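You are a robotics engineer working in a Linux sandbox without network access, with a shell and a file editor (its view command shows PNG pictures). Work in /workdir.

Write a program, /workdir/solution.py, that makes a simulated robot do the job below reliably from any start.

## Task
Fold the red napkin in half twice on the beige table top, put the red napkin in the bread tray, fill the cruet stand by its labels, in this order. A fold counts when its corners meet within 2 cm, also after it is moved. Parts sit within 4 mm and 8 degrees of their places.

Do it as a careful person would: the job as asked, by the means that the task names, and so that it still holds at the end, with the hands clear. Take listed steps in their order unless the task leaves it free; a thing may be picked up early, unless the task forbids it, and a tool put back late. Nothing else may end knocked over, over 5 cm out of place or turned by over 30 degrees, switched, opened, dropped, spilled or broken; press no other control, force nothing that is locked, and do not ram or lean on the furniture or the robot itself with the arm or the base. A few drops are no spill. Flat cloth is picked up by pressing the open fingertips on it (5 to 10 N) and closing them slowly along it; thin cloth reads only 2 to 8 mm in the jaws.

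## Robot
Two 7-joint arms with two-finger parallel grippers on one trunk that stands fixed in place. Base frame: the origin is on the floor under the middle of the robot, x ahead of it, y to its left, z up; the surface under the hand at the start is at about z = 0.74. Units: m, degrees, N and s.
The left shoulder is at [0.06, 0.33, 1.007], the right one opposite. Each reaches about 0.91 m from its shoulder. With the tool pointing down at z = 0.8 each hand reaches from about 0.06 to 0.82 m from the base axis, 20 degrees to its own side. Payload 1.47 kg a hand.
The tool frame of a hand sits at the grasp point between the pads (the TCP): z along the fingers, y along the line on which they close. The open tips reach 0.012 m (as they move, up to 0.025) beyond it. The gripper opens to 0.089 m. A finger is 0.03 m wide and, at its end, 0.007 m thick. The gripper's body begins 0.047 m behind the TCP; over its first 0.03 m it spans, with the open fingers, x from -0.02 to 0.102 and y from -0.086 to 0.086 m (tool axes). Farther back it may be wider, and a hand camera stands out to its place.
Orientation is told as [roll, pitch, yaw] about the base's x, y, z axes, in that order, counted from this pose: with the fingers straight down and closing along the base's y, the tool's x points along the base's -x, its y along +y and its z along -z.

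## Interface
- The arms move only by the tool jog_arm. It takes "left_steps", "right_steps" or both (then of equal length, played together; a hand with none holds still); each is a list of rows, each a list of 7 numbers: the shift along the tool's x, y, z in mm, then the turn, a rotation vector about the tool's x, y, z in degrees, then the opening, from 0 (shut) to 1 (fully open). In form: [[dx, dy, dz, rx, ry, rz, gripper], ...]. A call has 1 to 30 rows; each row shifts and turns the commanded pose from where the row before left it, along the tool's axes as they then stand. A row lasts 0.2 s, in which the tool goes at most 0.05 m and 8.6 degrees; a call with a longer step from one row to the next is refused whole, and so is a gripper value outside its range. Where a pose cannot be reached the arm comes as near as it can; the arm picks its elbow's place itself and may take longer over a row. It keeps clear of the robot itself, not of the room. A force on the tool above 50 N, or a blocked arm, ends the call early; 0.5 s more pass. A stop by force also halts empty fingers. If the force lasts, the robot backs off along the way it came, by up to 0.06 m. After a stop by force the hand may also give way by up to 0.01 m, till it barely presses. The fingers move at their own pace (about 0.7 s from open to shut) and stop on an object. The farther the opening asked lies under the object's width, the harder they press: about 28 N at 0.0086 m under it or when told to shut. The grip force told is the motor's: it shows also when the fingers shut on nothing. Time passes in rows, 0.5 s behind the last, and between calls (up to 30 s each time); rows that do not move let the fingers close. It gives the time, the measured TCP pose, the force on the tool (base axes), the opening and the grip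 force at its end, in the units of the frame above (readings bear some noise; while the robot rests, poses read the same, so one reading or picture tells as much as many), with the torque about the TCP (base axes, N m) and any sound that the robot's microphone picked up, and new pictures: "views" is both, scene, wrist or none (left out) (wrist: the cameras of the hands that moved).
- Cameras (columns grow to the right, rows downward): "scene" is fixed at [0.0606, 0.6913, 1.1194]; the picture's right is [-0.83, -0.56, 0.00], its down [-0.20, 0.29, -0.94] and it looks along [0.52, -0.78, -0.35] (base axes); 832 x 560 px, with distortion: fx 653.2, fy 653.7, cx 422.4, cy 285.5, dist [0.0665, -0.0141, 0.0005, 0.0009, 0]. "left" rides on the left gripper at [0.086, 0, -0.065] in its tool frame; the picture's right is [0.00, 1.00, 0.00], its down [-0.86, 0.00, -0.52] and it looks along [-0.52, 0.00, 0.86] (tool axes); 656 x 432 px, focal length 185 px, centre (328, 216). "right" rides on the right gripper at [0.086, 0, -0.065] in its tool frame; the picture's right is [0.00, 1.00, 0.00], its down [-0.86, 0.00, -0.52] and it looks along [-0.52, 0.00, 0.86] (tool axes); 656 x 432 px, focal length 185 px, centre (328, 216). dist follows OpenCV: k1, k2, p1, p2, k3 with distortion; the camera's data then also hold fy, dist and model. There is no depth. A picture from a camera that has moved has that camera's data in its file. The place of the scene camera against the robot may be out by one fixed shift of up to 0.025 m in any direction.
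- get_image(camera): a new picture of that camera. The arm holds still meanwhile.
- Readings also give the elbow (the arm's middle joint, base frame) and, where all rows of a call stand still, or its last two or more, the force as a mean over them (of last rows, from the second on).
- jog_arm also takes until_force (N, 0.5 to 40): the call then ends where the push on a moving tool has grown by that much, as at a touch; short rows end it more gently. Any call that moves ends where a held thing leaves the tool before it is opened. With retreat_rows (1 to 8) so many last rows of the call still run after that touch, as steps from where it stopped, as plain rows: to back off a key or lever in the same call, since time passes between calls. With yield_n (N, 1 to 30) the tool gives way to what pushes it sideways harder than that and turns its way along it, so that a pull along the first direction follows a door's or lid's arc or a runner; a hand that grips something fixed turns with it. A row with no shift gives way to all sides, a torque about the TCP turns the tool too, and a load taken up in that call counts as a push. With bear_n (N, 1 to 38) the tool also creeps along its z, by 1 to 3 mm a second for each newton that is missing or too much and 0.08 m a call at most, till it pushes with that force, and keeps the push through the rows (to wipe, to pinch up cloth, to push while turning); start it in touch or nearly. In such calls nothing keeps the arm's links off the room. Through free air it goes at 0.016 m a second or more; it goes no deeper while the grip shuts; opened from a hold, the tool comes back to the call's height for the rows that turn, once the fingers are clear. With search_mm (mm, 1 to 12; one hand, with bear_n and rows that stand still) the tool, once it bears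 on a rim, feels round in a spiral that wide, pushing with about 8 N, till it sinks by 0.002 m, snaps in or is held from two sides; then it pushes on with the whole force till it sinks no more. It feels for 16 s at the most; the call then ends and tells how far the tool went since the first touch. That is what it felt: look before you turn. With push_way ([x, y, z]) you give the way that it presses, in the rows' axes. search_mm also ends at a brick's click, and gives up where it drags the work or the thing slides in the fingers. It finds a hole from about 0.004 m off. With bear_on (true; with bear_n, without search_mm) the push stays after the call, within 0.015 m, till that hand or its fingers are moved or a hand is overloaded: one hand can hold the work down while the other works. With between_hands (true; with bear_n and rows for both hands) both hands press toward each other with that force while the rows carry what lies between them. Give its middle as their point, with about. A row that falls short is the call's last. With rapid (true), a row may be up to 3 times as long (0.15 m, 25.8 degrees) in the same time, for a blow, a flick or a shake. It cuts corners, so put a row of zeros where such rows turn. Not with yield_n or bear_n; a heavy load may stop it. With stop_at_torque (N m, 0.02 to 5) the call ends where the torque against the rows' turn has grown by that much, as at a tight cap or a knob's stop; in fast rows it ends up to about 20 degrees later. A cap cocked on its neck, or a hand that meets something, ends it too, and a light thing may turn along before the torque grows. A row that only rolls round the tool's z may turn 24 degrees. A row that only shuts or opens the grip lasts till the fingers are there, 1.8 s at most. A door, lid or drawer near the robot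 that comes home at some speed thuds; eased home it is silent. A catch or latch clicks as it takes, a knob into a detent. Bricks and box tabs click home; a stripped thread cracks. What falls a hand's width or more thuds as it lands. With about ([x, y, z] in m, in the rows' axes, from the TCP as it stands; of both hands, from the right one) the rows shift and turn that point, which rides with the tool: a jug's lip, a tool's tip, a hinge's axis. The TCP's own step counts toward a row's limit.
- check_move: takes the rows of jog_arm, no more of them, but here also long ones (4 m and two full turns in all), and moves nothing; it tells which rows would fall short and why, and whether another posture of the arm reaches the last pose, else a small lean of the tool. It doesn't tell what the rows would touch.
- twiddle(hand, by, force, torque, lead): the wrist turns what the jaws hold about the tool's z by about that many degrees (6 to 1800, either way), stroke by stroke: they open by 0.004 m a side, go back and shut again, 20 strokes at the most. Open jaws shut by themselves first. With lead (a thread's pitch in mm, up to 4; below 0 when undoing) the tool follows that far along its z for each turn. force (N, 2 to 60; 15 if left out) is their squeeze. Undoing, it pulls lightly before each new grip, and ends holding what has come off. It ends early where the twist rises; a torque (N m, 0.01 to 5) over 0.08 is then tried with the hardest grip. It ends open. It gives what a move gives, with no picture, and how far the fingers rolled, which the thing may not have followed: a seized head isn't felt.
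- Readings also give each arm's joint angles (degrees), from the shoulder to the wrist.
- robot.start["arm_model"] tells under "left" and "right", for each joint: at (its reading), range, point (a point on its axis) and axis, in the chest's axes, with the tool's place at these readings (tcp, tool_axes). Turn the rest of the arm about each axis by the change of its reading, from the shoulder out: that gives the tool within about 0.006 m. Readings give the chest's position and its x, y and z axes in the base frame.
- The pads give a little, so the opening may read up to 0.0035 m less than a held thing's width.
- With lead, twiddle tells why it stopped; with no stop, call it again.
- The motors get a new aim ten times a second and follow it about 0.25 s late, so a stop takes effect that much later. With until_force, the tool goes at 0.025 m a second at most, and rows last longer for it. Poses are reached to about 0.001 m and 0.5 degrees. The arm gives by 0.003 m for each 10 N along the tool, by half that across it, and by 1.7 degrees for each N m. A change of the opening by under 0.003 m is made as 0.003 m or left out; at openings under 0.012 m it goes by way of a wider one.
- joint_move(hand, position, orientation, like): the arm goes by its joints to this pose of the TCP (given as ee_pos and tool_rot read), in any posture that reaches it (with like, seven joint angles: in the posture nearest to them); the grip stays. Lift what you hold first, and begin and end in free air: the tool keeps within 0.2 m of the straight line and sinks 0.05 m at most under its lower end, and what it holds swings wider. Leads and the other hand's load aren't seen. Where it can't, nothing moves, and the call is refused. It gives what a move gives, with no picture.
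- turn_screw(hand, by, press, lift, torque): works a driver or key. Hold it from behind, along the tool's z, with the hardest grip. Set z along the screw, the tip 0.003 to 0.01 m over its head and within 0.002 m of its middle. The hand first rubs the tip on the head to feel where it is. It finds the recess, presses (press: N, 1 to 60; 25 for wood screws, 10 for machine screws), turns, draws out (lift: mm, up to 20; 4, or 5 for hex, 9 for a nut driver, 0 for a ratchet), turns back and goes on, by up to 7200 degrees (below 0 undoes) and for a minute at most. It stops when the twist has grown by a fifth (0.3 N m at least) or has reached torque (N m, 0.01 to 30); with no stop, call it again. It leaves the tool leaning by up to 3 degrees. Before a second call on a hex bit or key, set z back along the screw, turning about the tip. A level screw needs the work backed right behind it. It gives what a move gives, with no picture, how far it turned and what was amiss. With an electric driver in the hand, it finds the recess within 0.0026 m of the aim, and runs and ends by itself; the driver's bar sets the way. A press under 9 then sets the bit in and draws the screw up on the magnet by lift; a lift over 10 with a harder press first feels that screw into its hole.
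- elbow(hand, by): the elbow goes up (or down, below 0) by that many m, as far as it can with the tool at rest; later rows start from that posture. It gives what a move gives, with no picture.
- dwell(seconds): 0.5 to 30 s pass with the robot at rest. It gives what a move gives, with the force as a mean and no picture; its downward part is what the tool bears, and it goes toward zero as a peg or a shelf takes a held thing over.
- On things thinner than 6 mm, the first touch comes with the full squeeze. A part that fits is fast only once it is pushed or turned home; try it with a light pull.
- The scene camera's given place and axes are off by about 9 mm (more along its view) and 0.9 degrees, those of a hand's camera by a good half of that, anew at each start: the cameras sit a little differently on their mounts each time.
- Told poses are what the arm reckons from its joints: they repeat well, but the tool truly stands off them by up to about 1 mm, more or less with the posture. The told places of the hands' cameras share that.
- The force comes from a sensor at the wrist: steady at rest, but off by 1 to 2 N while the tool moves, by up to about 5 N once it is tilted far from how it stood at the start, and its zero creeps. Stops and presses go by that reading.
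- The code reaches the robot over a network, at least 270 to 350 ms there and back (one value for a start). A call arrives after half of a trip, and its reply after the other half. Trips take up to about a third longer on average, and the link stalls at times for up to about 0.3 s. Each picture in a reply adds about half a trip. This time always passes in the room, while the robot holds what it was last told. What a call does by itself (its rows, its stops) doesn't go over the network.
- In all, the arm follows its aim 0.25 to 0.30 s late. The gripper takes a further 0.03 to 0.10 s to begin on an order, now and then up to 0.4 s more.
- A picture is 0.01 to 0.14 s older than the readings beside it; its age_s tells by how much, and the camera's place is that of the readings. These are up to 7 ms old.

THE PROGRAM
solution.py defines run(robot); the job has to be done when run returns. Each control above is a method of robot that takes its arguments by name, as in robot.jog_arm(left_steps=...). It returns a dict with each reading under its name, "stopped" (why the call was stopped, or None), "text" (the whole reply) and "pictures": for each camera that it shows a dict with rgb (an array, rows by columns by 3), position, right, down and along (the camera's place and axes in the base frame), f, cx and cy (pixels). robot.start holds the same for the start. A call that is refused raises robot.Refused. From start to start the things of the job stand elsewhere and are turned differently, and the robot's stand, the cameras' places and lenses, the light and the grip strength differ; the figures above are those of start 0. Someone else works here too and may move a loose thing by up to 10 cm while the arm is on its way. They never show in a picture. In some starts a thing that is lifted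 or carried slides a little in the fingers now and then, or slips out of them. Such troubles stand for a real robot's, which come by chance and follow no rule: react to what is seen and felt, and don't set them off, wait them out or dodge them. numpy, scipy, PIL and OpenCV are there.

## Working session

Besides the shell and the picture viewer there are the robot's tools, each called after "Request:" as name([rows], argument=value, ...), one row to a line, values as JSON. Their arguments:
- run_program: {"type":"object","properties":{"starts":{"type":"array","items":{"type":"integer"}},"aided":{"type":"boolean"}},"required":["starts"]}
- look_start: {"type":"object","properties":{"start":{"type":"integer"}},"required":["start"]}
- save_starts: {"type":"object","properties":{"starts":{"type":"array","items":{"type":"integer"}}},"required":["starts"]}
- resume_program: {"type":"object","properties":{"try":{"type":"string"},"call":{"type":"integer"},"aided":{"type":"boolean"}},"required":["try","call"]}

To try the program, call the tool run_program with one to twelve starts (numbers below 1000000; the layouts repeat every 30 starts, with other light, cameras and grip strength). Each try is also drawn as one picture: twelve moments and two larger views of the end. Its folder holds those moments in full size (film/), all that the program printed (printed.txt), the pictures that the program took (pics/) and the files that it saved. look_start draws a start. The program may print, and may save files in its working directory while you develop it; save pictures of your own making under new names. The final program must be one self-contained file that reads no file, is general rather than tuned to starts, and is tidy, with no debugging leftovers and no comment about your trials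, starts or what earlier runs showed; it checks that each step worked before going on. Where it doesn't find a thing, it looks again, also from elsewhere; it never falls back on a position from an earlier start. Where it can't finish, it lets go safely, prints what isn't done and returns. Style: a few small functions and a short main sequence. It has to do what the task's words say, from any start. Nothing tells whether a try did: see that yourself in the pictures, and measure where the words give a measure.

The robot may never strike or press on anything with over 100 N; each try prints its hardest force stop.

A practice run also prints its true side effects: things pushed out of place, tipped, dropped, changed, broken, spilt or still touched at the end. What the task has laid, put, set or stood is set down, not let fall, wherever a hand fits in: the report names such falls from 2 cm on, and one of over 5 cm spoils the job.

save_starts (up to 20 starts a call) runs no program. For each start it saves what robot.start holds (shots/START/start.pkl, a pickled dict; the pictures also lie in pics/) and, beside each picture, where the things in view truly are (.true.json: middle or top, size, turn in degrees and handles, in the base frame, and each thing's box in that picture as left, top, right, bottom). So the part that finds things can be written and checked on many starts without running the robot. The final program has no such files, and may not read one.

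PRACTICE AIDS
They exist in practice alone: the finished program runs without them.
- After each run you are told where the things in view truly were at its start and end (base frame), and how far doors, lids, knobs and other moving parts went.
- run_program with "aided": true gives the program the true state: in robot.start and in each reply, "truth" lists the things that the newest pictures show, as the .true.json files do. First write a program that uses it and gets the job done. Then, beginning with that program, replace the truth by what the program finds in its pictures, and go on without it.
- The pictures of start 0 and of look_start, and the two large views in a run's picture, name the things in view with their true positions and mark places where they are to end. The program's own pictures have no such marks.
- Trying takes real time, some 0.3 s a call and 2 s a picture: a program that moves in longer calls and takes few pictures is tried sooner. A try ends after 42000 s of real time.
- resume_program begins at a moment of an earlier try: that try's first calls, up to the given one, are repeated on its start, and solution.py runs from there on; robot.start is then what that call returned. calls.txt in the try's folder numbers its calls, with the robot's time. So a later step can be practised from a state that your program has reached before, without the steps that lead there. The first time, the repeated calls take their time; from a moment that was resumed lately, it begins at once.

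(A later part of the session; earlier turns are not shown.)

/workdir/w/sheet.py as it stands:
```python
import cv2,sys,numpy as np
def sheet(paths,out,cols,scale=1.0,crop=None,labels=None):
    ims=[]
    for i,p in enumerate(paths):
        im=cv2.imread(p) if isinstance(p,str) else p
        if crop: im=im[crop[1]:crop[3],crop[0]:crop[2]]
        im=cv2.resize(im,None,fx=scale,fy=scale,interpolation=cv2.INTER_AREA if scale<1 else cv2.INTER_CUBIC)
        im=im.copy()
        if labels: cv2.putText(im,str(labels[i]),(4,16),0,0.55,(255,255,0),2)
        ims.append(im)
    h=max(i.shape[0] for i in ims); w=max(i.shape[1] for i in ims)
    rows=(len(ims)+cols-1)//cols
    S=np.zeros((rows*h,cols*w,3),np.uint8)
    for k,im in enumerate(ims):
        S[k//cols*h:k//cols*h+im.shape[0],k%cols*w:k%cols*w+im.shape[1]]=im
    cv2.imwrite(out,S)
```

```bash
cd /workdir; sed -n 340,700p src/f_cloth.py; cat src/g_main.py src/dev.py
```

```text
            pairs, facing = [(0, *hem_spots(napkin, *ends, 1, 0.04))] + pairs, None
        plan = next(((*plan, inward) for _, choices, inward in pairs if (plan := plan_pinches(rig, scene, choices))), None)
        face = -1 if napkin.area > 0.9 and flawed % 4 == 3 else 1
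        side = shake_out(rig, scene, *plan, face) if plan and misses < 2 else fetch(rig, scene, napkin)
        free_side, misses, fresh = (side, 0, True) if side else (free_side, misses + 1, fresh)
    raise Failed("the napkin could not be laid flat and folded in time")


# ---------------------------------------------------------------- folding the napkin

FOLD_LINE, FLAP = 25, 0.04
# The layer that ends lowest comes out short; both folds give it a little lead.
HEM_LEAD, MIDDLE_LEAD = 0.0075, 0.0035
LANDING = [(0.24, 0.14, 3), (0.195, 0.122, 3), (0.1, 0.095, 6), (0.015, 0.022, 6), (0, 0.005, 2)]


def hem_place(table, way):
    """Where the middle of the hems is to lie, facing this way, for the doubled napkin to be on the table and in reach."""
    return table + ((-0.194, min(0.27, 0.343 - table[1])) if way[1] > 0 else (-0.139, np.clip(0.145 - table[1], 0.085, 0.12)))


def edge_holds(rig, ends, depth, inset, leans=None):
    """Poses, line and holds for the hands near both ends of an edge (given anticlockwise), this deep inside it.

    With leans the hands stand back to back, as they have to at a short edge.
    """
    left, right = sorted(ends, key=lambda end: -end @ (0.2, 1))
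    line, holds = wrap(bearing(left - right), 90), {}
    for (hand, arm), lean in zip(rig.arms.items(), leans or (0, 0)):
        holds[hand] = (arm.sign * (norm(left - right) / 2 - inset), 90 * arm.sign - 90 if leans else 0, lean)
    place = ends.mean(0) + depth * left_of(unit(ends[1] - ends[0]))
    return hold_poses(rig, holds, place, PINCH_Z, line), line, holds


def hem_holds(rig, ends):
    return edge_holds(rig, ends, 0.024, 0.014)


def edge_facing(napkin, way):
    """The ends of the napkin's edge that faces this way, anticlockwise, and the way that it truly faces."""
    ends = np.array([napkin.corner(way + side * left_of(way)) for side in (-1, 1)])
    return ends, -left_of(unit(ends[1] - ends[0]))


def free_corners(rig, place, way):
    """The two corners that lie ahead of the hands, each as its own hand sees it, and how much the blunter one lacks."""
    found, missing = [], 0
    for hand in HANDS:
        if not (napkin := Napkin([rig.look(hand)], place)):
            return None, SIDE
        where = way + unit(rig.pose(hand)[:2] - place), (napkin.outline - place) @ way > 0.045
        found.append(napkin.corner(*where))
        missing = max(missing, napkin.square_corner(*where)[1])
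    return np.array(found), missing


def line_up(rig, holds, place, line, side):
    """Lower the held edge by steps, following the edge under it as that shifts; returns the place and line it ends at.

    The fingers lean outward on the way down, so that the flap beyond them is not tucked under.
    """
    for height in (0.02, 0.01, 0.01, 0.01):
        carry(rig, holds, [(place, PINCH_Z + height, line, 5)], 18 * side)
        way = side * heading(line - 90)
        rig.robot.tag = f'laid{height}'
        left, right = (overhang(rig.look(hand), place + (offset - 0.015 * np.sign(offset)) * heading(line) + FLAP * way, way)
                       for hand, (offset, _, _) in holds.items())
        log('  overhang', round(left, 4), round(right, 4), place, round(line, 2)); nap('lineup')
        place, line = place + (left + right) / 2 * way, line - side * np.degrees((left - right) / (2 * holds["left"][0] + 0.03))
        if height < 0.02 and max(left, right) < 0.009:
            break
    carry(rig, holds, [(place, PINCH_Z + 0.004, line, 3)])
    return place, line


def drape(rig, holds, line, way, edge):
    """Lift the napkin, held by a hem, and lay its lower half down, to end at this place and face this way.

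    Returns the holds and the free corners; no corners if the cloth has slipped or they do not lie smooth and square.
    """
    hoist(rig, holds, (line, FOLD_LINE), edge + 0.025 * way, PINCH_Z + SIDE)
    if holds_cloth(rig, holds):
        holds = draw_taut(rig, holds, FOLD_LINE, 2.06 * holds["left"][0] + 0.006)
        carry(rig, holds, [(edge - back * way, PINCH_Z + height, FOLD_LINE, rows) for back, height, rows in
                           ((-0.01, 0.289, 2), (0.06, 0.267, 3), (0.2, 0.141, 7), (0.195, 0.108, 2), (0.14, 0.085, 4))])
    if not holds_cloth(rig, holds):
        return holds, None
    rig.robot.tag = 'half'
    targets, missing = free_corners(rig, edge - 0.14 * way, way)
    if targets is None:
        return holds, None
    log('targets', targets.round(3).tolist(), 'span', round(norm(targets[0] - targets[1]), 3), (targets - edge) @ way, 'missing', round(missing, 4)); nap('half')
    missing += max(0, 0.325 - norm(targets[0] - targets[1]))
    return holds, targets if max(missing / 0.02, np.ptp(targets @ way) / 0.04) < slack(rig) else None


def close_fold(rig, holds, targets, side):
    """Set the held corners down on these free ones and stroke them flat; returns the way that the hems face."""
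    line = np.clip(bearing(targets[0] - targets[1]), FOLD_LINE - 8, FOLD_LINE + 8)
    place = targets.mean(0) - (FLAP + 0.005) * side * heading(line - 90) - HEM_LEAD * heading(line)
    place, line = line_up(rig, holds, place, line, side)
    way = side * heading(line - 90)
    let_go(rig, holds, way)
    if touch_down(rig, hold_poses(rig, widened(holds, -0.022), place - 0.004 * way, PINCH_Z + 0.002, line), 0.004):
        let_go(rig, holds, way, 0.052)
    return way


def first_fold(rig, scene, ends):
    """Fold the flat napkin in half by the hem with these ends; returns the way that the hems then face, or None."""
    (poses, line, holds), outward = hem_holds(rig, ends), -left_of(unit(ends[1] - ends[0]))
    log('pair', True, False, poses['left'].round(2), poses['right'].round(2))
    if not pinch(rig, poses, outward):
        return None
    side = np.sign(heading(line - 90) @ outward)
    way = side * heading(FOLD_LINE - 90)
    holds, targets = drape(rig, holds, line, way, hem_place(scene.table, way))
    if targets is None:
        log('F1 abort')
        lay_out(rig, scene, holds, FOLD_LINE, 1)
        return None
    return close_fold(rig, holds, targets, side)


def hem_gap(rig, hem_way):
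    """How far apart the corners lie after the first fold, at the worse end; each hand looks at the end below it."""
    rig.move({hand: dict(by=vec(0.03 * hem_way, 0), opening=0.004) for hand in HANDS})
    middle, gaps = (rig.pose("left") + rig.pose("right"))[:2] / 2, []
    for hand in HANDS:
        rig.robot.tag = 'hems'
        view, ways = rig.look(hand), np.array([unit(rig.pose(hand)[:2] - middle), hem_way])
        if not (napkin := Napkin([view], middle)):
            return SIDE
        corners = open_corner(view, napkin, ways, TABLE_Z + 0.002)
        gaps.append(norm(corners[:, None] - corners).max())
        log('HEMGAP', hand, round(1000 * gaps[-1]), ((corners - corners[-1]) @ ways.T * 1000).round().tolist()); state('hem', ways)
    return max(gaps)


def middle_line(napkin, hem_way):
    """Both ends of the line that halves the doubled napkin; the end at the hem comes last."""
    hem_way = unit(edge_facing(napkin, hem_way)[1] - edge_facing(napkin, -hem_way)[1])
    along, depths = heading(wrap(bearing(hem_way) + 90, 0, 180)), napkin.outline @ hem_way
    hem = napkin.outline[depths > depths.max() - 0.045] @ along
    return napkin.crossings(((hem.min() + hem.max()) / 2 + MIDDLE_LEAD) * along, hem_way)


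def lopsided(view, middle, along, hem_way):
    """By how much the near half of a napkin held at its middle outreaches the far half, along the hem and across it."""
    offsets = grid(np.arange(-0.18, 0.18, 0.001), np.arange(0, 0.13, 0.001))
    points = at_height(middle + offsets @ [along, hem_way], TABLE_Z + 0.003)
    red = view.sample(cv2.erode(redness(view), np.ones((2, 2))), points) > 0.25
    near, far = offsets[np.where(red[:, None], offsets @ [[-0.5, 0.5], [1, 1]], -1).argmax(0)]
    return vec(-near[0] - far[0], near[1] - far[1])


def lay_back(rig, poses, along):
    """Set down a napkin that was pinched up along its middle, and stroke it flat both ways."""
    rig.move({hand: dict(z=pose[2] + 0.004) for hand, pose in poses.items()})
    let_go(rig, poses, along, 0.075)
    if touch_down(rig, poses, 0.004):
        let_go(rig, poses, -along, 0.075)


def pinch_middle(rig, scene, hem_way):
    """Pinch up both layers of the doubled napkin, so that its halves are alike; returns the holds and their line, or None."""
    hem_hand = HANDS[int(hem_way[1] < 0)]
    leans = (-13, 6) if hem_hand == "left" else (-3, 13)
    for _ in range(3):
        napkin = look_at_napkin(rig, scene.spread)
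        if not 0.43 < napkin.area < 0.58:
            return None
        ends = middle_line(napkin, hem_way)
        hem_way = unit(ends[1] - ends[0])
        poses, line, holds = edge_holds(rig, ends, 0, 0.019, leans)
        rig.move({hand: [dict(to=pose, by=(0, 0, 0.08)), dict(by=(0, 0, -0.04))] for hand, pose in poses.items()})
        rig.robot.tag = 'hover'
        ends[1] += np.clip(overhang(rig.look(hem_hand), ends[1], hem_way), -0.008, 0.008) * hem_way
        poses, line, holds = edge_holds(rig, ends, 0, 0.019, leans)
        along = heading(line - 90)
        log('MID', hem_hand, ends.round(4).tolist(), {h: p.round(4).tolist() for h, p in poses.items()}); state('pre', np.array([along, hem_way]))
        if pinch(rig, poses, STILL, 10, (hem_hand, 0.002, 0.007)):
            rig.move({hand: dict(by=(0, 0, 0.025)) for hand in holds})
            rig.robot.tag = 'mid'
            view = rig.look(hem_hand)
            uneven = norm(lopsided(view, ends.mean(0), along, hem_way) - (MIDDLE_LEAD, 0.001))
            log('LOPSIDED', *(1000 * lopsided(view, ends.mean(0), along, hem_way)).round().astype(int), round(1000 * overhang(view, ends[1] - 0.01 * hem_way, hem_way))); state('mid')
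            if uneven < 0.014 * slack(rig) and overhang(view, ends[1] - 0.01 * hem_way, hem_way) < 0:
                return holds, line
            lay_back(rig, poses, along)
    return None


def second_fold(rig, scene, holds, line):
    """Lift the doubled napkin, held along its middle, so that its halves hang together, and draw them out on the table.

    Returns the folded napkin's middle and the way that its open end faces.
    """
    lines = line, np.interp(scene.table[0], (0.56, 0.71), (115, 90))
    line, along, end = lines[1], heading(lines[1] - 90), scene.table + (max(-0.295, 0.33 - scene.table[0]), 0.13)
    hoist(rig, holds, lines, end + 0.255 * along, PINCH_Z + 0.175)
    WAYS[0] = np.array([along, left_of(along) * np.sign(left_of(along) @ WAYS[0][1])])
    carry(rig, holds, [(end + ahead * along, PINCH_Z + height, line, rows) for ahead, height, rows in LANDING])
    let_go(rig, holds, -along, 0.045)
    state('free')
    rig.move({hand: dict(z=0.92) for hand in HANDS})
    rig.rest("right")
    return end + 0.06 * along, along


def inspect(rig, scene, middle, ways, floor):
    """Look closely with the left hand at the open corner of the folded napkin; returns the view and the napkin."""
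    place = middle + (0.015, 0.1) @ ways
    for height in (0.82, 0.85, 0.89):
        pose = rig.arms["left"].in_reach(vec(place, height, wrap(bearing(ways[0]), bearing(place - LEFT_SHOULDER)), 0, 0))
        if room_for(*hand_balls(pose[:3], tool_axes(pose), OPEN), scene.obstacles()) > 0.008:
            break
    rig.move({"left": [dict(to=pose, z=max(height, 0.86), opening=OPEN), dict(to=pose)]})
    rig.robot.tag = 'inspect'
    view = rig.look("left")
    return view, Napkin([view], middle, floor + 0.003)


def astride(rig, place, way, floor):
    """The left hand's pose with its shut fingertips on the floor at this place, to open along this way."""
    spin = wrap(bearing(way) + 90, bearing(place - LEFT_SHOULDER) + 45, 180)
    return rig.arms["left"].in_reach(vec(place, floor + FINGERTIP, spin, 0, 0))


def draw_top_out(rig, scene, corners, ways, floor, rise):
    """Pin the lower layers with one finger and draw the top one out to them with the other; tells whether there was room."""
    short = (corners @ ways.T).max(0) - ways @ corners[-1]
    way, other, short = ways[short.argmax()], ways[1 - short.argmax()], short.max()
    if not 0.013 < short < 0.05:
        return False
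    pin = corners[-1] + (short - 0.007) * way - 0.02 * other
    pose = astride(rig, pin, way, floor)
    if room_for(*hand_balls(pose[:3], tool_axes(pose), 0.02), scene.obstacles("tray")) < 0.004:
        return False
    if floor > TABLE_Z and np.abs(ways @ (pin - scene.tray[:2])).max() > 0.087:
        return False
    close_astride(rig, {"left": pose}, way, np.linspace(short + 0.011, 0.011, int(short / 0.004) + 1), rise, 1, 4)
    rig.move({"left": dict(by=(0, 0, 0.045), rows=2)})
    return True


def even_out(rig, scene, middle, ways, floor):
    """Bring the folded napkin's corners together as far as may be; returns the napkin and how far apart they lie."""
    for rise in (0.003, 0.0015, 0.004, None):
        view, napkin = inspect(rig, scene, middle, ways, floor)
        if not 0.2 < napkin.area < 0.34:
            gap = SIDE
            log('GAP', 320, napkin.area); state('seen', ways)
            break
        ways = turned_by(ways, wrap(bearing(napkin.diagonals()[0]) + 45 - bearing(ways[0]), 0, 90))
        corners = open_corner(view, napkin, ways, floor + 0.003)
        gap = norm(corners[:, None] - corners).max()
        log('GAP', round(1000 * gap), ((corners - corners[-1]) @ ways.T * 1000).round().tolist(), round(napkin.area, 3), rise); state('seen', ways)
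        if not (rise and CORNER_GAP < gap < 0.05 and draw_top_out(rig, scene, corners, ways, floor, rise)):
            break
    rig.move({"left": dict(z=0.9)})
    return napkin, gap


# ---------------------------------------------------------------- putting the napkin in the tray

FOLD_DEPTH, ALONE = 0.052, {"left": (0, 0, 0)}


def slide(rig, start, end, turn):
    """Press on the napkin's middle, and slide and turn it on the table."""
    arm = rig.arms["left"]
    spin = bearing(start - arm.shoulder[:2]) + 45 - turn / 2
    if touch_down(rig, {"left": arm.in_reach(vec(start, PINCH_Z - 0.002, spin, 0, 0))}, 0.08):
        rig.move({"left": [dict(rows=5), dict(by=vec(end - start, 0), spin=spin + turn)]}, step=0.015, bear_n=6)
        rig.move({"left": dict(by=(0, 0, 0.07), rows=3)})


def grip_middle(rig, napkin, way, rise, least):
    """Grip all layers at the middle of the edge that faces this way; tells whether that worked."""
    ends, outward = edge_facing(napkin, way)
    pose = astride(rig, napkin.crossings(ends.mean(0), outward)[1] - FOLD_DEPTH * outward, outward, TABLE_Z)
    return sweep_up(rig, {"left": pose}, outward, FOLD_DEPTH, rise, least)


def grip_fold(rig, scene, way, rise, least):
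    """Find the napkin before the tray anew, and grip all layers at the second fold; tells whether that worked."""
    rig.travel("left", vec(scene.tray[:2] - 0.2 * way, 0.98, 0, 0, 0))
    rig.move({"left": dict(opening=OPEN)})
    rig.robot.tag = 'slid'
    views = [rig.look("left")]
    napkin = Napkin(views, scene.tray[:2] - 0.25 * way)
    state('slid')
    return 0.2 < napkin.area < 0.34 and grip_middle(rig, napkin, way, rise, least)


def look_at_tray(rig, scene):
    """Find the tray anew, from before it and if need be from above it."""
    for ahead, reach in ((0.12, 0.02), (0.03, 0.12)):
        rig.travel("left", vec(scene.tray[:2] + (0, ahead), 0.98, 0, 0, 0))
        rig.move({"left": dict(opening=OPEN)})
        rig.robot.tag = 'tray'
        tray, fit = find_tray([rig.look("left")], scene.tray, (reach, reach, 9 + 150 * reach))
        log('tray', scene.tray, tray, round(fit, 2), TRUTH.get('bread tray', {}).get('centre'))
        if fit > 0.45:
            scene.tray = tray
            return
    raise Failed("the bread tray is not in sight")


def lies_in(tray, napkin):
    return bool(napkin) and np.abs((napkin.outline - tray[:2]) @ heading(tray[2] + vec(0, 90)).T).max() < 0.12


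def put_in_tray(rig, scene, napkin, open_way):
    """Draw the folded napkin by its second fold over the tray's rim; tells whether it could be gripped."""
    look_at_tray(rig, scene)
    way, corners = heading(scene.tray[2] - 90), napkin.corners()
    facing = max(left_of(unit(corners - np.roll(corners, -1, 0))), key=lambda out: -out @ open_way)
    slide(rig, corners.mean(0), scene.tray[:2] - 0.25 * way, wrap(bearing(way) - bearing(facing)))
    if not any(grip_fold(rig, scene, way, *grip) for grip in ((0.003, 0.004), (0.0015, 0.004), (0.0015, 0.0006))):
        return False
    state('tgrip')
    middle, line, high = scene.tray[:2], scene.tray[2], PINCH_Z + 0.08
    carry(rig, ALONE, [(middle - 0.15 * way, high, line, 6), (middle - 0.07 * way, high, line, 6)])
    carry(rig, ALONE, [(middle, PINCH_Z + 0.04, line, 6), (middle + 0.04 * way, PINCH_Z + 0.02, line, 4),
                       (middle + 0.04 * way, PINCH_Z + 0.01, line, 2)])
    state('laid')
    let_go(rig, ALONE, way)
    return True


# ---------------------------------------------------------------- the job

CORNER_GAP, PATIENCE = 0.017, 1500


def slack(rig):
    """By what factor the checks on a fold are eased: a little as time goes on, and wholly once patience runs out."""
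    return np.interp(rig.reading["time"], (0.6 * PATIENCE, PATIENCE, PATIENCE + 1), (1, 1.15, 15))


def fold_twice(rig, scene):
    """Fold the napkin, and open it again, until its corners meet; returns it and the ways that its open sides face."""
    facing, setbacks = None, 0
    while True:
        facing = hem_way = first_fold(rig, scene, spread(rig, scene, facing, setbacks))
        setbacks = setbacks + 1 if hem_way is None else 0
        if not setbacks and hem_gap(rig, hem_way) < 0.021 * slack(rig) and (held := pinch_middle(rig, scene, hem_way)):
            middle, facing = second_fold(rig, scene, *held)
            ways = np.array([facing, left_of(facing) * np.sign(left_of(facing) @ hem_way)])
            napkin, gap = even_out(rig, scene, middle, ways, TABLE_Z)
            if gap < CORNER_GAP * slack(rig):
                log('TABLE OK', rig.reading['time'])
                return napkin, ways
            gather(rig, scene.spread)


def fold_into_tray(rig, scene):
    """Fold the napkin and lay it in the tray, anew if its corners part on the way; returns how far apart they lie."""
    while True:
        gather(rig, scene.spread)
        napkin, ways = fold_twice(rig, scene)
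        if put_in_tray(rig, scene, napkin, ways[0]):
            ways = turned_by(ways, scene.tray[2] + 90 - bearing(ways[0]))
            napkin, gap = even_out(rig, scene, scene.tray[:2], ways, TABLE_Z + 0.004)
            if gap < CORNER_GAP * slack(rig) and lies_in(scene.tray, napkin):
                log('DONE x', round(1000 * gap), rig.reading['time'])
                return gap
            take_out(rig, scene, ways.sum(0))


def stand_clear(rig):
    """Set down whatever the hands hold, open them and raise them."""
    for hand in HANDS:
        if rig.opening[hand] == 0:
            rig.move({hand: dict(z=PINCH_Z + 0.005)}, until_force=3)
        if rig.pose(hand)[2] < 1 or rig.opening[hand] == 0:
            rig.move({hand: [dict(opening=max(LOOSE, rig.width(hand)), rows=4), dict(z=1.0)]})


def run(robot):
    rig, left = Rig(robot), ["fold the napkin and put it in the tray", "fill the cruet stand"]
    try:
        find_bearings(rig)
        gap = fold_into_tray(rig, make_room(rig, survey(rig)))
        if gap > 0.02:
            print(f"Not done well: the napkin's corners seem to lie {100 * gap:.1f} cm apart.")
        left.pop(0)
        rig.move({"left": dict(z=1.0)})
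        fill_stand(rig)
    except (Failed, robot.Refused) as reason:
        print(f"Not done: {'; '.join(left)} ({reason}).")
    stand_clear(rig)


# ================================================================ DEV
import os, re, pickle, time, traceback
np.set_printoptions(precision=3, suppress=True, linewidth=170)
START = int(re.findall(r'start(\d+)', os.getcwd())[-1]) if 'start' in os.getcwd() else -1
TRUTH = {}
_log = open('log.txt', 'a') if START >= 0 else None
_t0 = time.time()
def log(*a):
    if _log: _log.write(' '.join(map(str, a)) + '\n'); _log.flush()
class Spy:
    def __init__(s, robot):
        s.r = robot; s.start = robot.start; s.Refused = robot.Refused; s.n = 0; s.calls = 0; s.last = robot.start; s.tag = ''; s.take(robot.start); s.rig = None
    def take(s, o):
        tr = o.get('truth')
        if tr:
            for t in (tr['things'] if isinstance(tr, dict) else tr): TRUTH[t['name']] = t
        if 'left_ee_pos' in o: s.last = o
    def __getattr__(s, name):
        def f(**kw):
            s.calls += 1
            try: o = getattr(s.r, name)(**kw)
            except s.Refused as e:
                log('REFUSED', name, str(e)[:200]); raise
            s.take(o)
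            if o.get('stopped'): log(f'  #{s.calls} t{o.get("time")} STOP', o['stopped'][:90], *([(o[h + '_ee_pos'], o[h + '_wrist_force'], o[h + '_joint angles']) for h in HANDS] if 'limit' in o['stopped'] or 'blocked' in o['stopped'] else []))
            if name != 'get_image':
                m = re.findall(r'(?:sound|heard|thud|click)[^\n]*', o.get('text', ''))
                if m: log(f'  #{s.calls} SOUND', m)
            for h, p in (o.get('pictures') or {}).items():
                pickle.dump(dict(pic=p, truth=dict(TRUTH), last={k: v for k, v in s.last.items() if k not in ('pictures', 'arm_model')},
                                 shift=s.rig.mounts.get(h) if s.rig else None), open(f'shot_{s.calls:03d}_{h}_{s.tag}.pkl', 'wb'))
            return o
        return f
def say(rig, hand, tag=''):
    o = rig.reading
    log(f"#{rig.robot.calls} t{o['time']} wall{time.time()-_t0:.0f} {tag} {hand}", rig.pose(hand), 'q', rig.joints(hand).round(), 'F', o[hand + '_wrist_force'], 'w', o[hand + '_grip_width'])
def devrig(robot):
    spy = Spy(robot); rig = Rig(spy); spy.rig = rig; return rig
def nap(tag=''):
    n = TRUTH.get('red napkin')
    if n:
        c = np.array(n['own_corners']); d = np.sort([norm(a - b) for a, b in itertools.combinations(c, 2)])
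        log('  NAP', tag, n['own_corners'], 'top', n['top_z'], 'mm', (1000 * d).round().astype(int))
def peek(rig, tag, *cams):
    rig.robot.tag = tag
    for c in cams: rig.picture(c)
    for h in HANDS: say(rig, h, tag)
    if cams: nap(tag)
ROUNDS = 20
TRY = int(re.findall(r'runs/(\d+)', os.getcwd())[-1]) if 'runs' in os.getcwd() else 0
NM = dict(salt='salt cellar', pepper='pepper pot', oil='oil cruet', vinegar='vinegar cruet', herbs='herb shaker')
def err(n, p):
    t = TRUTH.get(NM.get(n, 'cruet stand'))
    return f"err {((vec(p)[:2] - t['centre'][:2]) * 1000).round(1)} tilt {t['tilt']} z {t['foot_top_z']}" if t else ''
def compare(sc):
    if TRUTH: log('  cmp', ' '.join(f"{n}:{1000 * norm(sc.cruets[n][:2] - TRUTH[NM[n]]['centre'][:2]):.0f}" if n in sc.cruets else n + ':MISSING' for n in NM if NM[n] in TRUTH), [n for n in NM if TRUTH.get(NM[n], {}).get('tilt', 0) > 10])
VAR = {}; WALL = 1e9; LAB = [0, 1, 2, 3]; WAYS = [np.eye(2)]; CNT = dict(r=0)
_look = look_at_napkin
def look_at_napkin(rig, middle):
    tag = str(CNT['r']); CNT['r'] += 1
    rig.robot.tag = 'look' + tag; n = _look(rig, middle)
    log('ROUND', tag, 'call', rig.robot.calls, 'area', round(n.area, 3), *((side_lengths(n.corners()), list(n.square())[1]) if n else ()), 't', rig.reading['time'], 'wall', round(time.time() - _t0)); nap()
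    if time.time() - _t0 > WALL and not .46 < n.area < .54 and not .21 < n.area < .3: raise Failed('wall cap')
    return n
_fc = free_corners
def free_corners(rig, place, way):
    r = _fc(rig, place, way)
    if 'red napkin' in TRUTH and abs(way[1]) > .7:
        c = np.array(TRUTH['red napkin']['own_corners']); o = np.argsort(c[:, 2]); T, B = (sorted(p, key=lambda i: c[i, 0]) for p in (o[2:], o[:2]))
        LAB[:] = [T[1], B[1], B[0], T[0]]; log('LAB', list(map(int, LAB)))
    return r
def state(tag, ways=None, *more):
    if 'red napkin' not in TRUTH: return
    if ways is not None: WAYS[0] = ways
    c = np.array(TRUTH['red napkin']['own_corners'])[LAB]
    M = np.block([[WAYS[0].T, np.zeros((2, 1))], [0, 0, 1]]) * 1000; n = TRUTH['red napkin']
    log('ST', tag, round(1000 * norm(c[:, None] - c).max()), repr((c @ M).round().tolist()), 'top', round(1000 * n['top_z'] - 740), 'Q', repr((np.array(n['corners']) @ M).round().tolist()), *more)
```

```bash
cd /workdir; cat src/e_cruets.py; cat w/n13.py
```

```text
# ---------------------------------------------------------------- the scene

class Scene:
    """Where things were last seen: the stand and the tray as (x, y, turn), the cruets by their feet."""

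    def __init__(self, views, table):
        self.table, self.spread = table, spread_place(table)
        for reach in (0.03, 0.12):
            self.stand, stand_fit = find_stand(views, vec(table + (0.05, 0.03), 0), (reach, reach, 8))
            if stand_fit > 0.42:
                break
        self.tray, tray_fit = find_tray(views, vec(table + (-0.19, -0.15), 0), (0.1, 0.12, 45))
        self.tray[2] = wrap(self.tray[2], 0, 90)
        self.rings = read_labels(views, self.stand)
        self.cruets = find_cruets(views, table, self.stand, self.rings, self.tray)
        self.cloth = cloth_box(views, table)
        self.sure = stand_fit > 0.35 and tray_fit > 0.4
        log('SCENE', self.stand, round(stand_fit, 2), self.tray, round(tray_fit, 2), list(map(int, self.rings.values()))); compare(self)

    def slot(self, name):
        return slots(self.stand)[self.rings[name]]

    def waiting(self):
        """The cruets that are not in their rings."""
        return [name for name in CRUETS if name not in self.cruets or norm(self.cruets[name] - self.slot(name)) > 0.02]

    def obstacles(self, *but):
        things = {name: box(foot, (0.004, 0.004, CRUETS[name] - 0.01), rounding=0.013) for name, foot in self.cruets.items()}
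        things["rings"] = box(vec(self.stand[:2], TABLE_Z), (0.022, 0.122, RING_TOP), (0, 0, self.stand[2]))
        things["plate"] = box(slots(self.stand, -0.009, 0)[2], (0.034, 0.128, 0.004), (0, 0, self.stand[2]))
        things["tray"] = tray_box(self.tray)
        return furniture(self.table) + [thing for name, thing in things.items() if name not in but]


def find_bearings(rig):
    """Calibrate both hands' cameras and find the table."""
    first = {hand: rig.robot.start["pictures"][hand] for hand in HANDS}
    for y in (0.22, 0.3, 0.14):
        rig.travel("left", vec(0.4, y, 1.1, 90, 0, 0))
        rig.mounts["left"] = calibrate([first["left"], rig.picture("left")], rig.pose("left")[:3], rig.tool("left"))
        table, fit = find_table(rig.look("left"))
        log('TABLE', table, round(fit, 2), TRUTH.get('beige table top', {}).get('top'))
        if fit > 0.45:
            break
    else:
        raise Failed("the table is not in sight")
    rig.table = table
    rig.travel("right", vec(rig.table + (-0.07, 0), 1.0, -90, 0, 0))
    rig.mounts["right"] = calibrate([first["right"], rig.picture("right")], rig.pose("right")[:3], rig.tool("right"))


def survey(rig):
    """Look the table over with both hands, and again from elsewhere if something is not found."""
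    views = []
    rig.robot.tag = f'survey{rig.robot.calls}'
    for x, stations in ((-0.07, [(0.25, 0), (0.12, -0.1), (0, -0.19)]), (-0.17, [(0.05, -0.15), (0.25, 0.03)])):
        for station in stations:
            poses = {hand: arm.in_reach(vec(rig.table + (x, y), 1.0, 90 * arm.sign, 0, 0))
                     for (hand, arm), y in zip(rig.arms.items(), station)}
            if not views:
                rig.travel_both(poses)
            rig.move({hand: dict(to=poses[hand], opening=OPEN) for hand in HANDS})
            views += [rig.look(hand).balance(rig.table) for hand in HANDS]
        scene = Scene(views, rig.table)
        if scene.sure and len(scene.cruets) == len(CRUETS):
            break
    if not scene.sure:
        raise Failed("the cruet stand or the bread tray is not in sight")
    return scene


# ---------------------------------------------------------------- moving cruets

GRIP_HEIGHT, LOOK_Z, TRAVEL_Z, WIDE, LOOSE = 0.047, 0.87, 0.93, 0.046, 0.040
Carry = namedtuple("Carry", "merit name hand tilt posture pick_spin place_spin")


def hold_pose(foot, spin, tilt):
    """Hand poses that hold an upright cruet with its foot at this point."""
    spin = np.asarray(spin)[..., None]
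    pose = np.concatenate([foot + 0 * spin, spin, tilt * heading(spin[..., 0])], -1)
    pose[..., :3] += GRIP_HEIGHT * UP - 0.008 * tool_axes(pose)[..., 2]
    return pose


def holds_at(arm, foot, tilt, opening, boxes):
    """Spins for holding a cruet there, and by spin and elbow swing their merits and the postures above."""
    offsets, swings = np.arange(-135, 136, 15), [0] if arm.sign > 0 else [0, -20, -40]
    spins, (offset, swing) = bearing(foot[:2] - arm.shoulder[:2]) + offsets, grid(offsets, swings).T
    poses = hold_pose(foot, spins.repeat(len(swings)), tilt)
    (low, low_ok), (high, high_ok) = (arm.inverse(poses + rise * np.eye(6)[2], swing) for rise in (0, TRAVEL_Z - poses[0, 2]))
    room = arm.clearance(np.linspace(low, high, 4).reshape(-1, 7), opening, boxes).reshape(4, -1).min(0)
    merit = np.minimum(room, 0.015) - 1e-4 * abs(tilt) - 1e-5 * np.abs(offset) - 3e-5 * np.abs(swing)
    return spins, np.where(low_ok & high_ok, merit, -1).reshape(len(spins), -1), high.reshape(len(spins), -1, 7)


def plan_carry(rig, scene, name, source, target):
    """The roomiest way for one hand to take a cruet from source to target."""
    plans, boxes = [Carry(-1, name, *[None] * 5)], scene.obstacles(name, "rings", "plate")
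    for (hand, arm), tilt in itertools.product(rig.arms.items(), (0, 15, 28, 40)):
        if norm(np.array([source, target])[:, :2] - arm.shoulder[:2]).max() < 0.73 + 0.004 * tilt and max(plan.merit for plan in plans) < 0.014 - 1e-4 * tilt:
            pick_spins, pick, postures = holds_at(arm, source, tilt, WIDE, boxes)
            place_spins, place, _ = holds_at(arm, target, tilt, LOOSE, boxes)
            turn = np.abs(pick_spins[:, None] - place_spins)[..., None]
            merits = (0.9 * np.minimum(pick[:, None], place) + 0.1 * np.maximum(pick[:, None], place)
                      - 1e-5 * turn - 5e-4 * np.maximum(turn * tilt / 40 - 70, 0))
            i, j, swing = np.unravel_index(merits.argmax(), merits.shape)
            plans.append(Carry(merits.max(), name, hand, tilt, postures[i, swing], pick_spins[i], place_spins[j]))
    return max(plans, key=lambda plan: plan.merit)


def plan_parking(rig, scene, name, near, suits):
    """A plan and a target for moving a cruet to a free place that suits, as near to a point as may be."""
    spots = at_height(scene.table + grid(np.arange(-0.335, 0.09, 0.02), np.arange(-0.32, 0.33, 0.02)), TABLE_Z)
    spots = spots[suits(spots)]
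    liking = np.minimum(distance_to(spots + 0.015 * UP, scene.obstacles(name) + scene.cloth), 0.055) - 0.04 * norm(spots - near)
    options = []
    while len(options) < 6 and not any(plan.merit > 0.005 for plan, _ in options):
        spot = spots[liking.argmax()]
        options.append((plan_carry(rig, scene, name, scene.cruets[name], spot), spot))
        liking[norm(spots - spot) < 0.05] = -1
    return max(options, key=lambda option: option[0].merit)


def low_way(arm, scene, plan, source, target, spins):
    """Hand poses that carry a cruet from source to target, round or just over what stands between."""
    share, lifts = np.linspace(0, 1, 14)[:, None], vec(0.016, 0.042, 0.055, 0.085, 0.115)
    bends = at_height(grid(*[np.arange(-0.6, 0.61, 0.15)] * 2), 0)[:, None]
    tracks = source + share * (target - source) + share * (1 - share) * bends
    feet = tracks + lifts[:, None, None, None] * UP
    poses = hold_pose(feet, np.linspace(*spins, 14) + 0 * feet[..., 0], plan.tilt)
    boxes = scene.obstacles(plan.name) + scene.cloth
    room = np.minimum(room_for(*hand_balls(poses[..., :3], tool_axes(poses), 0.032), boxes),
                      room_for(feet[..., None, :] + np.outer((0.01, 0.04), UP), 0.019, boxes))
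    level = maximum_filter1d(np.argmax((room > 0.006) | (lifts == lifts[-1])[:, None, None], 0), 3)
    off_table = (np.abs(tracks - vec(scene.table, TABLE_Z)) > (0.35, 0.34, 1)).any((1, 2))
    cost = (norm(np.diff(tracks, axis=1)) * (0.02 + lifts[level[:, 1:]])).sum(1) + off_table
    ways = [poses[level[k], k, range(14)] for k in np.argsort(cost)[:20]] + [poses[-1, len(bends) // 2]]
    for way in ways:
        joints, reached = arm.inverse(way, plan.posture[2])
        if reached.all() and arm.clearance(joints, 0.032, furniture(scene.table)).min() > 0:
            break
    log('  way', (way[:, 2] - TABLE_Z - GRIP_HEIGHT).round(2))
    return way


def holding(rig, hand):
    return 0.026 < rig.width(hand) < 0.036


def pick_up(rig, scene, plan):
    """Take a close look at a cruet and grip it; returns its foot, or None if it is not there."""
    hand, foot = plan.hand, scene.cruets[plan.name]
    rig.go_to(hand, plan.posture)
    rig.move({hand: dict(to=hold_pose(foot, plan.pick_spin, plan.tilt), z=LOOK_Z, opening=OPEN)})
    rig.robot.tag = plan.name + '-low'
    view = rig.look(hand)
    place, fit = search(lambda places: cap_fit(view, at_height(places, foot[2]), CRUETS[plan.name]),
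                        foot[:2], (0.01, 0.01), vec(0.002, 0.002))
    log('  low', round(fit, 2), err(plan.name, place))
    if fit < 0.7:
        return None
    foot = at_height(place, foot[2])
    pose = hold_pose(foot, plan.pick_spin, plan.tilt)
    if (rig.move({hand: [dict(to=pose[:2], opening=WIDE, rows=2), dict(z=foot[2] + CRUETS[plan.name] + 0.02, rows=2)]})
            or rig.move({hand: dict(to=pose)}, until_force=4)):
        return None
    rig.move({hand: dict(opening=0)})
    return foot if holding(rig, hand) else None


def set_down(rig, hand, pose, in_ring):
    """Lower the held cruet until it stands; where it lands on the ring's rim, lift it and try again close by."""
    if rig.pose(hand)[2] > pose[2] + 0.055:
        rig.move({hand: dict(to=pose, by=(0, 0, 0.05))}, step=0.02)
    for shift in [vec(0, 0), *0.0025 * heading(np.arange(0, 360, 60)), *0.0045 * heading(np.arange(0, 360, 45))]:
        rig.move({hand: [dict(to=pose[:2] + shift), dict(z=pose[2] - 0.008)]}, until_force=3, step=0.004)
        gap = rig.pose(hand)[2] - pose[2]
        log('  down dz', shift, round(gap, 4), rig.width(hand))
        if not (in_ring and holding(rig, hand) and 0.0145 < gap < 0.0215):
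            break
        rig.move({hand: dict(by=(0, 0, 0.006))})
    return holding(rig, hand) and gap < (0.0145 if in_ring else 0.04)


def look_at_stand(rig, scene, hand):
    """Find the stand anew from close by, with the hand that is to fill it."""
    rig.travel(hand, vec(scene.stand[:2] + (-0.1, 0.04 * rig.arms[hand].sign), 0.9, 0, 12, 0))
    rig.robot.tag = 'stand'
    stand, fit = find_stand([rig.look(hand)], scene.stand, (0.015, 0.015, 6))
    log('  stand', stand, round(fit, 2), err('stand', stand[:2] - 0.009 * heading(stand[2])))
    seated = [name for name in CRUETS if name not in scene.waiting()]
    scene.stand = stand
    scene.cruets.update({name: scene.slot(name) for name in seated})
    return fit > 0.3


def move_cruet(rig, scene, plan, spot=None):
    """Carry a cruet to a spot on the table, or else into its ring; tells whether it stands there now."""
    log('MOVE', plan.name, plan.hand, plan.tilt, round(plan.merit, 3), 'spins', round(plan.pick_spin), round(plan.place_spin), spot, 't', rig.reading['time'])
    hand, done = plan.hand, False
    rig.rest(other_hand(hand))
    if spot is None and not look_at_stand(rig, scene, hand):
        return False
    target = scene.slot(plan.name) if spot is None else spot
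    if (source := pick_up(rig, scene, plan)) is not None:
        way = low_way(rig.arms[hand], scene, plan, source, target, (plan.pick_spin, plan.place_spin))
        if not rig.move({hand: [dict(to=pose) for pose in way]}, step=0.03):
            done = set_down(rig, hand, hold_pose(target, plan.place_spin, plan.tilt), spot is None)
        if not done and holding(rig, hand):
            put_back(rig, scene, plan, source)
    rig.move({hand: dict(opening=max(LOOSE, rig.width(hand)))})
    rig.move({hand: [dict(z=LOOK_Z + 0.01, rows=4), dict(z=TRAVEL_Z, opening=OPEN)]})
    scene.cruets[plan.name] = target
    peek(rig, plan.name + '-done', hand); log('  END', done, err(plan.name, target))
    return done


def put_back(rig, scene, plan, source):
    """Return the held cruet to where it came from."""
    pose = hold_pose(source, plan.pick_spin, plan.tilt)
    log('  PUT BACK')
    here = rig.pose(plan.hand)
    way = hold_pose(np.linspace(at_height(here, TABLE_Z), source, 8) + 0.12 * UP, np.linspace(here[3], pose[3], 8), plan.tilt)
    rig.move({plan.hand: [dict(to=stop) for stop in way]}, step=0.03)
    set_down(rig, plan.hand, pose, source[2] > TABLE_Z + 0.002)


def out_of_the_way(scene, name, feet):
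    """Whether a cruet there leaves room for working the napkin."""
    zone = box(vec(scene.table + (-0.17, 0.16), TABLE_Z), (0.2, 0.2, 1))
    return distance_to(feet, [zone]) > (0.03 if CRUETS[name] == SHORT else 0.08)


def make_room(rig, scene):
    """Set aside the cruets that stand where the napkin is to be folded."""
    for _ in range(8):
        options = [plan_parking(rig, scene, name, foot, lambda spots: out_of_the_way(scene, name, spots + (-0.003, 0.025, 0)))
                   for name, foot in scene.cruets.items() if not out_of_the_way(scene, name, foot)]
        plan, spot = max(options, key=lambda option: option[0].merit, default=(None, None))
        if plan is None or plan.merit < -0.004:
            break
        if not move_cruet(rig, scene, plan, spot):
            scene = survey(rig)
    return scene


def next_carry(rig, scene, relayed):
    """The next cruet to move, the short ones first; one that no hand can bring to its ring goes to a spot in front."""
    options, front = [], vec(scene.stand[:2] - (0.15, 0), TABLE_Z)
    for name in sorted((name for name in scene.waiting() if name in scene.cruets), key=CRUETS.get):
        options.append((plan_carry(rig, scene, name, scene.cruets[name], scene.slot(name)), None))
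        if options[-1][0].merit < 0 and name not in relayed:
            options.append(plan_parking(rig, scene, name, front, lambda spots: spots[:, 0] < scene.stand[0] - 0.08))
        if options[-1][0].merit > 0:
            break
    plan, spot = max(options, key=lambda option: option[0].merit, default=(None, None))
    if plan is None or plan.merit < -0.025:
        raise Failed("out of sight or reach: " + ", ".join(scene.waiting()))
    return plan, spot


def fill_stand(rig):
    """Put each cruet in the ring with its label, and check the stand with a last survey."""
    scene, relayed, setbacks = survey(rig), [], 0
    while scene.waiting():
        if setbacks > 6:
            raise Failed("not in the stand: " + ", ".join(scene.waiting()))
        plan, spot = next_carry(rig, scene, relayed)
        done = move_cruet(rig, scene, plan, spot)
        if done and spot is not None:
            relayed.append(plan.name)
        if not done or not scene.waiting():
            scene, setbacks = survey(rig), setbacks + 1
src=open('w/n11.py').read(); exec(src[:src.index('seen=set()')])
VAR=dict(aside=vec(0,0))
def free_corners(*a): raise Failed
for s in eval(sys.argv[1]):
    th=L[s]; st=load(f'shots/{s}/start.pkl'); rig=Fake(st); rig.sc=sc=rig.scene=mk(th); rig.out=[]; T=sc.table; sc.spread=spread_place(T); SHORT_BY=[]
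    make_room(rig,sc); AFTER=sq=Shape(spread_place(T),.322,.322,0)
    for E in (3,1,0):
        rig.p=lookouts(rig,spread_place(T)); e=sq.corners()[[E,E-3]]
        if not all(room_to_pinch(sc,p) for p in hem_holds(rig,e)[0].values()): continue
        rig.bad=[]; first_fold(rig,sc,e); print(s,T,E,len(rig.bad),*(rig.bad[0] if rig.bad else ()))
```

```bash
cd /workdir; cat w/n11.py; cat w/dv.py; ls runs | tail -14; ls runs/039_start885 | grep -c . ; ls runs/039_start88[0-9]/*slid* | head
```

```text
# dry run of the cloth steps with a kinematic stand-in
__name__='x'; exec(open('w/n6.py').read())
def log(*a):
    if a[:1]==('  IRON',): IR.append(''.join(h[0] for h in a[1:]) or '-')
IR=[]
peek=nap=say=log; START=0; TRUTH={}; _t0=time.time(); ROUNDS=1
class Fake(Rig):
    calls=0
    def __init__(s,st):
        s.arms={h:Arm(st,h) for h in HANDS}; s.opening=dict.fromkeys(HANDS,OPEN); s.p={}; s.scene=None; s.bad=[]; s.robot=s; s.w=.05; s.reading=__import__('collections').defaultdict(int)
    def pose(s,h): return s.p[h].copy()
    def rest(s,h): s.p[h]=vec(.141,-.283,1.3,-60,0,0)
    def width(s,h): return s.w
    def travel(s,h,p): s.p[h]=p
    def joints(s,h): return np.zeros(7)
    def look(s,h): return None
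    picture=look
    def move(s,ways,step=.04,**o):
        ways={h:w if isinstance(w,list) else [w] for h,w in ways.items()}
        for pts in itertools.zip_longest(*ways.values(),fillvalue={}):
            a=dict(s.p)
            if 'opening' in pts[0]: s.w=max(pts[0]['opening'],.004)
            for h,p in zip(ways,pts): s.p[h]=waypoint(vec(s.p[h],0),p)[:6]
            for f in (.5,1):
                P={h:a[h]+f*(s.p[h]-a[h]) for h in HANDS}
                for h in ways:
                    arm=s.arms[h]; q,ok=arm.inverse(P[h][None],0); c=arm.clearance(q,.04,furniture(s.scene.table))[0]
                    e=norm(arm.forward(q)[0][0]-P[h][:3]); c2=room_for(*hand_balls(P[h][:3],tool_axes(P[h]),min(s.w,.088)),s.scene.obstacles())
                    if (not ok[0] and (e>.004 or q[0,3]<22)) or c<0 or c2<0: s.bad.append((h[0],(P[h]-vec(s.scene.table,0,0,0,0)).round(2).tolist(),'q',q[0,[3,5,6]].round().tolist(),'e%.0f c%.0f %.0f'%(1e3*e,1e3*c,1e3*c2)))
                    if P[h][2]<.772 and f==1 and o.get('bear_n') and abs(tool_axes(P[h])[2,1])>.08: s.bad.append((h[0],'unlevel',P[h].round(2).tolist()))
                (l,r),(rr,_)=(hand_balls(P[h][:3],tool_axes(P[h]),.04) for h in HANDS); g=(norm(l[:,None]-rr)-r[:,None]-r).min()
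                if g<.02: s.bad.append(('gap',round(float(g),3),P['left'].round(2).tolist(),P['right'].round(2).tolist()))
Real=Napkin
class Shape(Napkin):
    def __init__(s,c,a,b,turn):
        k=c+np.array([(-a,-b),(a,-b),(a,b),(-a,b),(-a,-b)])/2@np.array([heading(turn),heading(turn+90)])
        s.outline=np.concatenate([np.linspace(p,q,int(norm(p-q)/.002),endpoint=False) for p,q in zip(k,k[1:])]); s.area=a*b/SIDE**2
if len(sys.argv)>2: pass
def gather(rig,m): rig.p=lookouts(rig,m)
def state(*a): pass
def Napkin(*a): return AFTER
def free_corners(rig,place,way):
    u=rig.p['left'][:2]-rig.p['right'][:2]; h=.161 if norm(u)>.2 else .08; u=unit(u)
    return np.array([place+.14*way+h*u,place+.14*way-h*u]),0
def overhang(*a): return 0
def lopsided(*a): return vec(.004,.002)
def open_corner(v,n,ways,z): return n.outline.mean(0)+.078*ways.sum(0)-np.array([(0,0),(0,0),SHORT_BY.pop() if SHORT_BY else (0,0)])@ways
VAR=dict(taut=1); WAYS=[np.eye(2)]
def find_tray(v,m,r): return m,1
seen=set()
for s in eval(sys.argv[1]):
    th=L[s]; st=load(f'shots/{s}/start.pkl'); rig=Fake(st); rig.sc=sc=rig.scene=mk(th); rig.out=[]; T=sc.table; sc.spread=spread_place(T); SHORT_BY=[]
    make_room(rig,sc)
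    def home(): rig.p=lookouts(rig,spread_place(T))
    def rep(t):
        if rig.bad: print('  ',t,len(rig.bad),*rig.bad[0], '...',*(rig.bad[-1] if len(rig.bad)>1 else ()))
        rig.bad=[]
    def trim(): rig.bad=[b for b in rig.bad if b[1]!='unlevel' and (b[0]=='gap' or int(b[-1].split()[1][1:])<0 or int(b[-1].split()[0][1:])>4)]
    def lev(): rig.bad=[b for b in rig.bad if b[1]!='unlevel']
    AFTER=sq=Shape(spread_place(T),.322,.322,0)
    home(); e=sound_hem(rig,sc,sq,0) if not os.environ.get('E') else sq.corners()[[int(os.environ['E']),int(os.environ['E'])-3]]; hem,_=first_fold(rig,sc,e); print(s,T,(sc.tray[:2]-T).round(2),'LR'[int(hem[1]<0)]); rep('F1')
    half=Shape(hem_place(T,hem)-.08*hem,.33,.16,FOLD_LINE); look_at_napkin=lambda *a: (home(),half)[1]
    iron_first_fold(rig,sc,hem); rep('iron1')
    held=pinch_middle(rig,sc,hem); rep('mid'); fold,op=second_fold(rig,sc,*held); rep('F2')
    AFTER=n=Shape(fold+.08*op,.16,.16,bearing(op)); ways=np.array([op,left_of(op)*np.sign(left_of(op)@hem)]); rig.move({h:dict(z=.92) for h in HANDS}); rig.rest('right')
    inspect(rig,sc,fold+.08*op,ways,TABLE_Z)
    for depth in (.014,.08): iron_across(rig,sc,n,ways[1],.055*ways[0],depth,TABLE_Z)
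    rep('ironB')
    way=heading(sc.tray[2]-90); ways=ways@turned((sc.tray[2]+90-bearing(ways[0]))*UP)[:2,:2].T
    AFTER=Shape(sc.tray[:2]-.25*way,.155,.15,sc.tray[2]); _w=Fake.width; Fake.width=lambda s,h:.008; put_in_tray(rig,sc,n,op); Fake.width=_w; trim(); rep('in')
    AFTER=n=Shape(sc.tray[:2],.16,.16,sc.tray[2])
    for way,aside,depth in ((0,-.05,.014),(0,.05,.014),(1,.05,.014),(0,.05,.075)): iron_across(rig,sc,n,ways[way],aside*ways[1-way],depth,TABLE_Z+.004)
    trim(); rep('ironT'); print('    ',*IR); IR.clear()
import sys,glob,pickle,re,time;sys.path.insert(0,'/workdir/w')
import os
SRC=[f for f in sorted(glob.glob('/workdir/src/[a-h]_*.py'))]
exec(''.join(open(f).read() for f in SRC))
from sheet import sheet
np.set_printoptions(precision=3,suppress=True,linewidth=200)
NM=dict(salt='salt cellar',pepper='pepper pot',oil='oil cruet',vinegar='vinegar cruet',herbs='herb shaker')
C0=np.array([.086,0,-.065]); _a=np.radians(31.1); A0=np.array([[0,1,0],[-np.cos(_a),0,-np.sin(_a)],[-np.sin(_a),0,np.cos(_a)]]).T
def load(f): return pickle.load(open(f,'rb'))
def runs(pat): return sorted(glob.glob('/workdir/runs/'+pat),key=lambda r:[int(x) for x in re.findall(r'\d+',r)])
def frame(pic):
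    v=View(pic); tool=v.axes@A0.T; return v.position-tool@C0,tool
def shift_of(run,h):
    f=f'{run}/mount_{h}.npy'
    if not os.path.exists(f):
        pics=[d['pic'] for d in map(load,sorted(glob.glob(f'{run}/shot_*_{h}_*.pkl'))[:12]) if d['last'][h+'_grip_width']>.088][:6]
        np.save(f,calibrate(pics,*frame(pics[-1])))
    return np.load(f)
def view_of(f):
    d=load(f); h=f.split('/')[-1].split('_')[2]; tcp,tool=frame(d['pic']); w=d['last'][h+'_grip_width']
    v=View(d['pic'],d['shift'] if d.get('shift') is not None and np.size(d['shift'])==6 and np.any(d['shift']) else shift_of(os.path.dirname(f),h)).hide_fingers(tcp,tool,w); v.truth=d['truth']; v.T=vec(v.truth['beige table top']['top'][:2]); 'survey' in f and v.balance(v.T); v.last=d['last']; v.hand=h; v.tcp=tcp; v.tool=tool; v.name=f.split('start')[-1].replace('/shot','')[:-4]; return v
def views(run,pat): return [view_of(f) for f in sorted(glob.glob(f'{run}/shot_{pat}.pkl'))]
def plane(v,o,u,w,nu,nw):
    """image with rows along w, cols along u"""
    P=o+np.arange(nw)[:,None,None]*vec(w)+np.arange(nu)[None,:,None]*vec(u); return v.sample(v.rgb,P)[...,::-1].clip(0,255).astype(np.uint8).copy()
def log(*a):
    if os.environ.get('V'): print(*a)
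038_start865
038_start867
039_start870
039_start871
039_start872
039_start873
039_start874
039_start875
039_start881
039_start883
039_start884
039_start885
039_start887
039_start888
98
runs/039_start881/shot_235_left_slid.pkl
runs/039_start883/shot_289_left_slid.pkl
runs/039_start884/shot_163_left_slid.pkl
runs/039_start884/shot_337_left_slid.pkl
runs/039_start887/shot_163_left_slid.pkl
runs/039_start888/shot_171_left_slid.pkl
```

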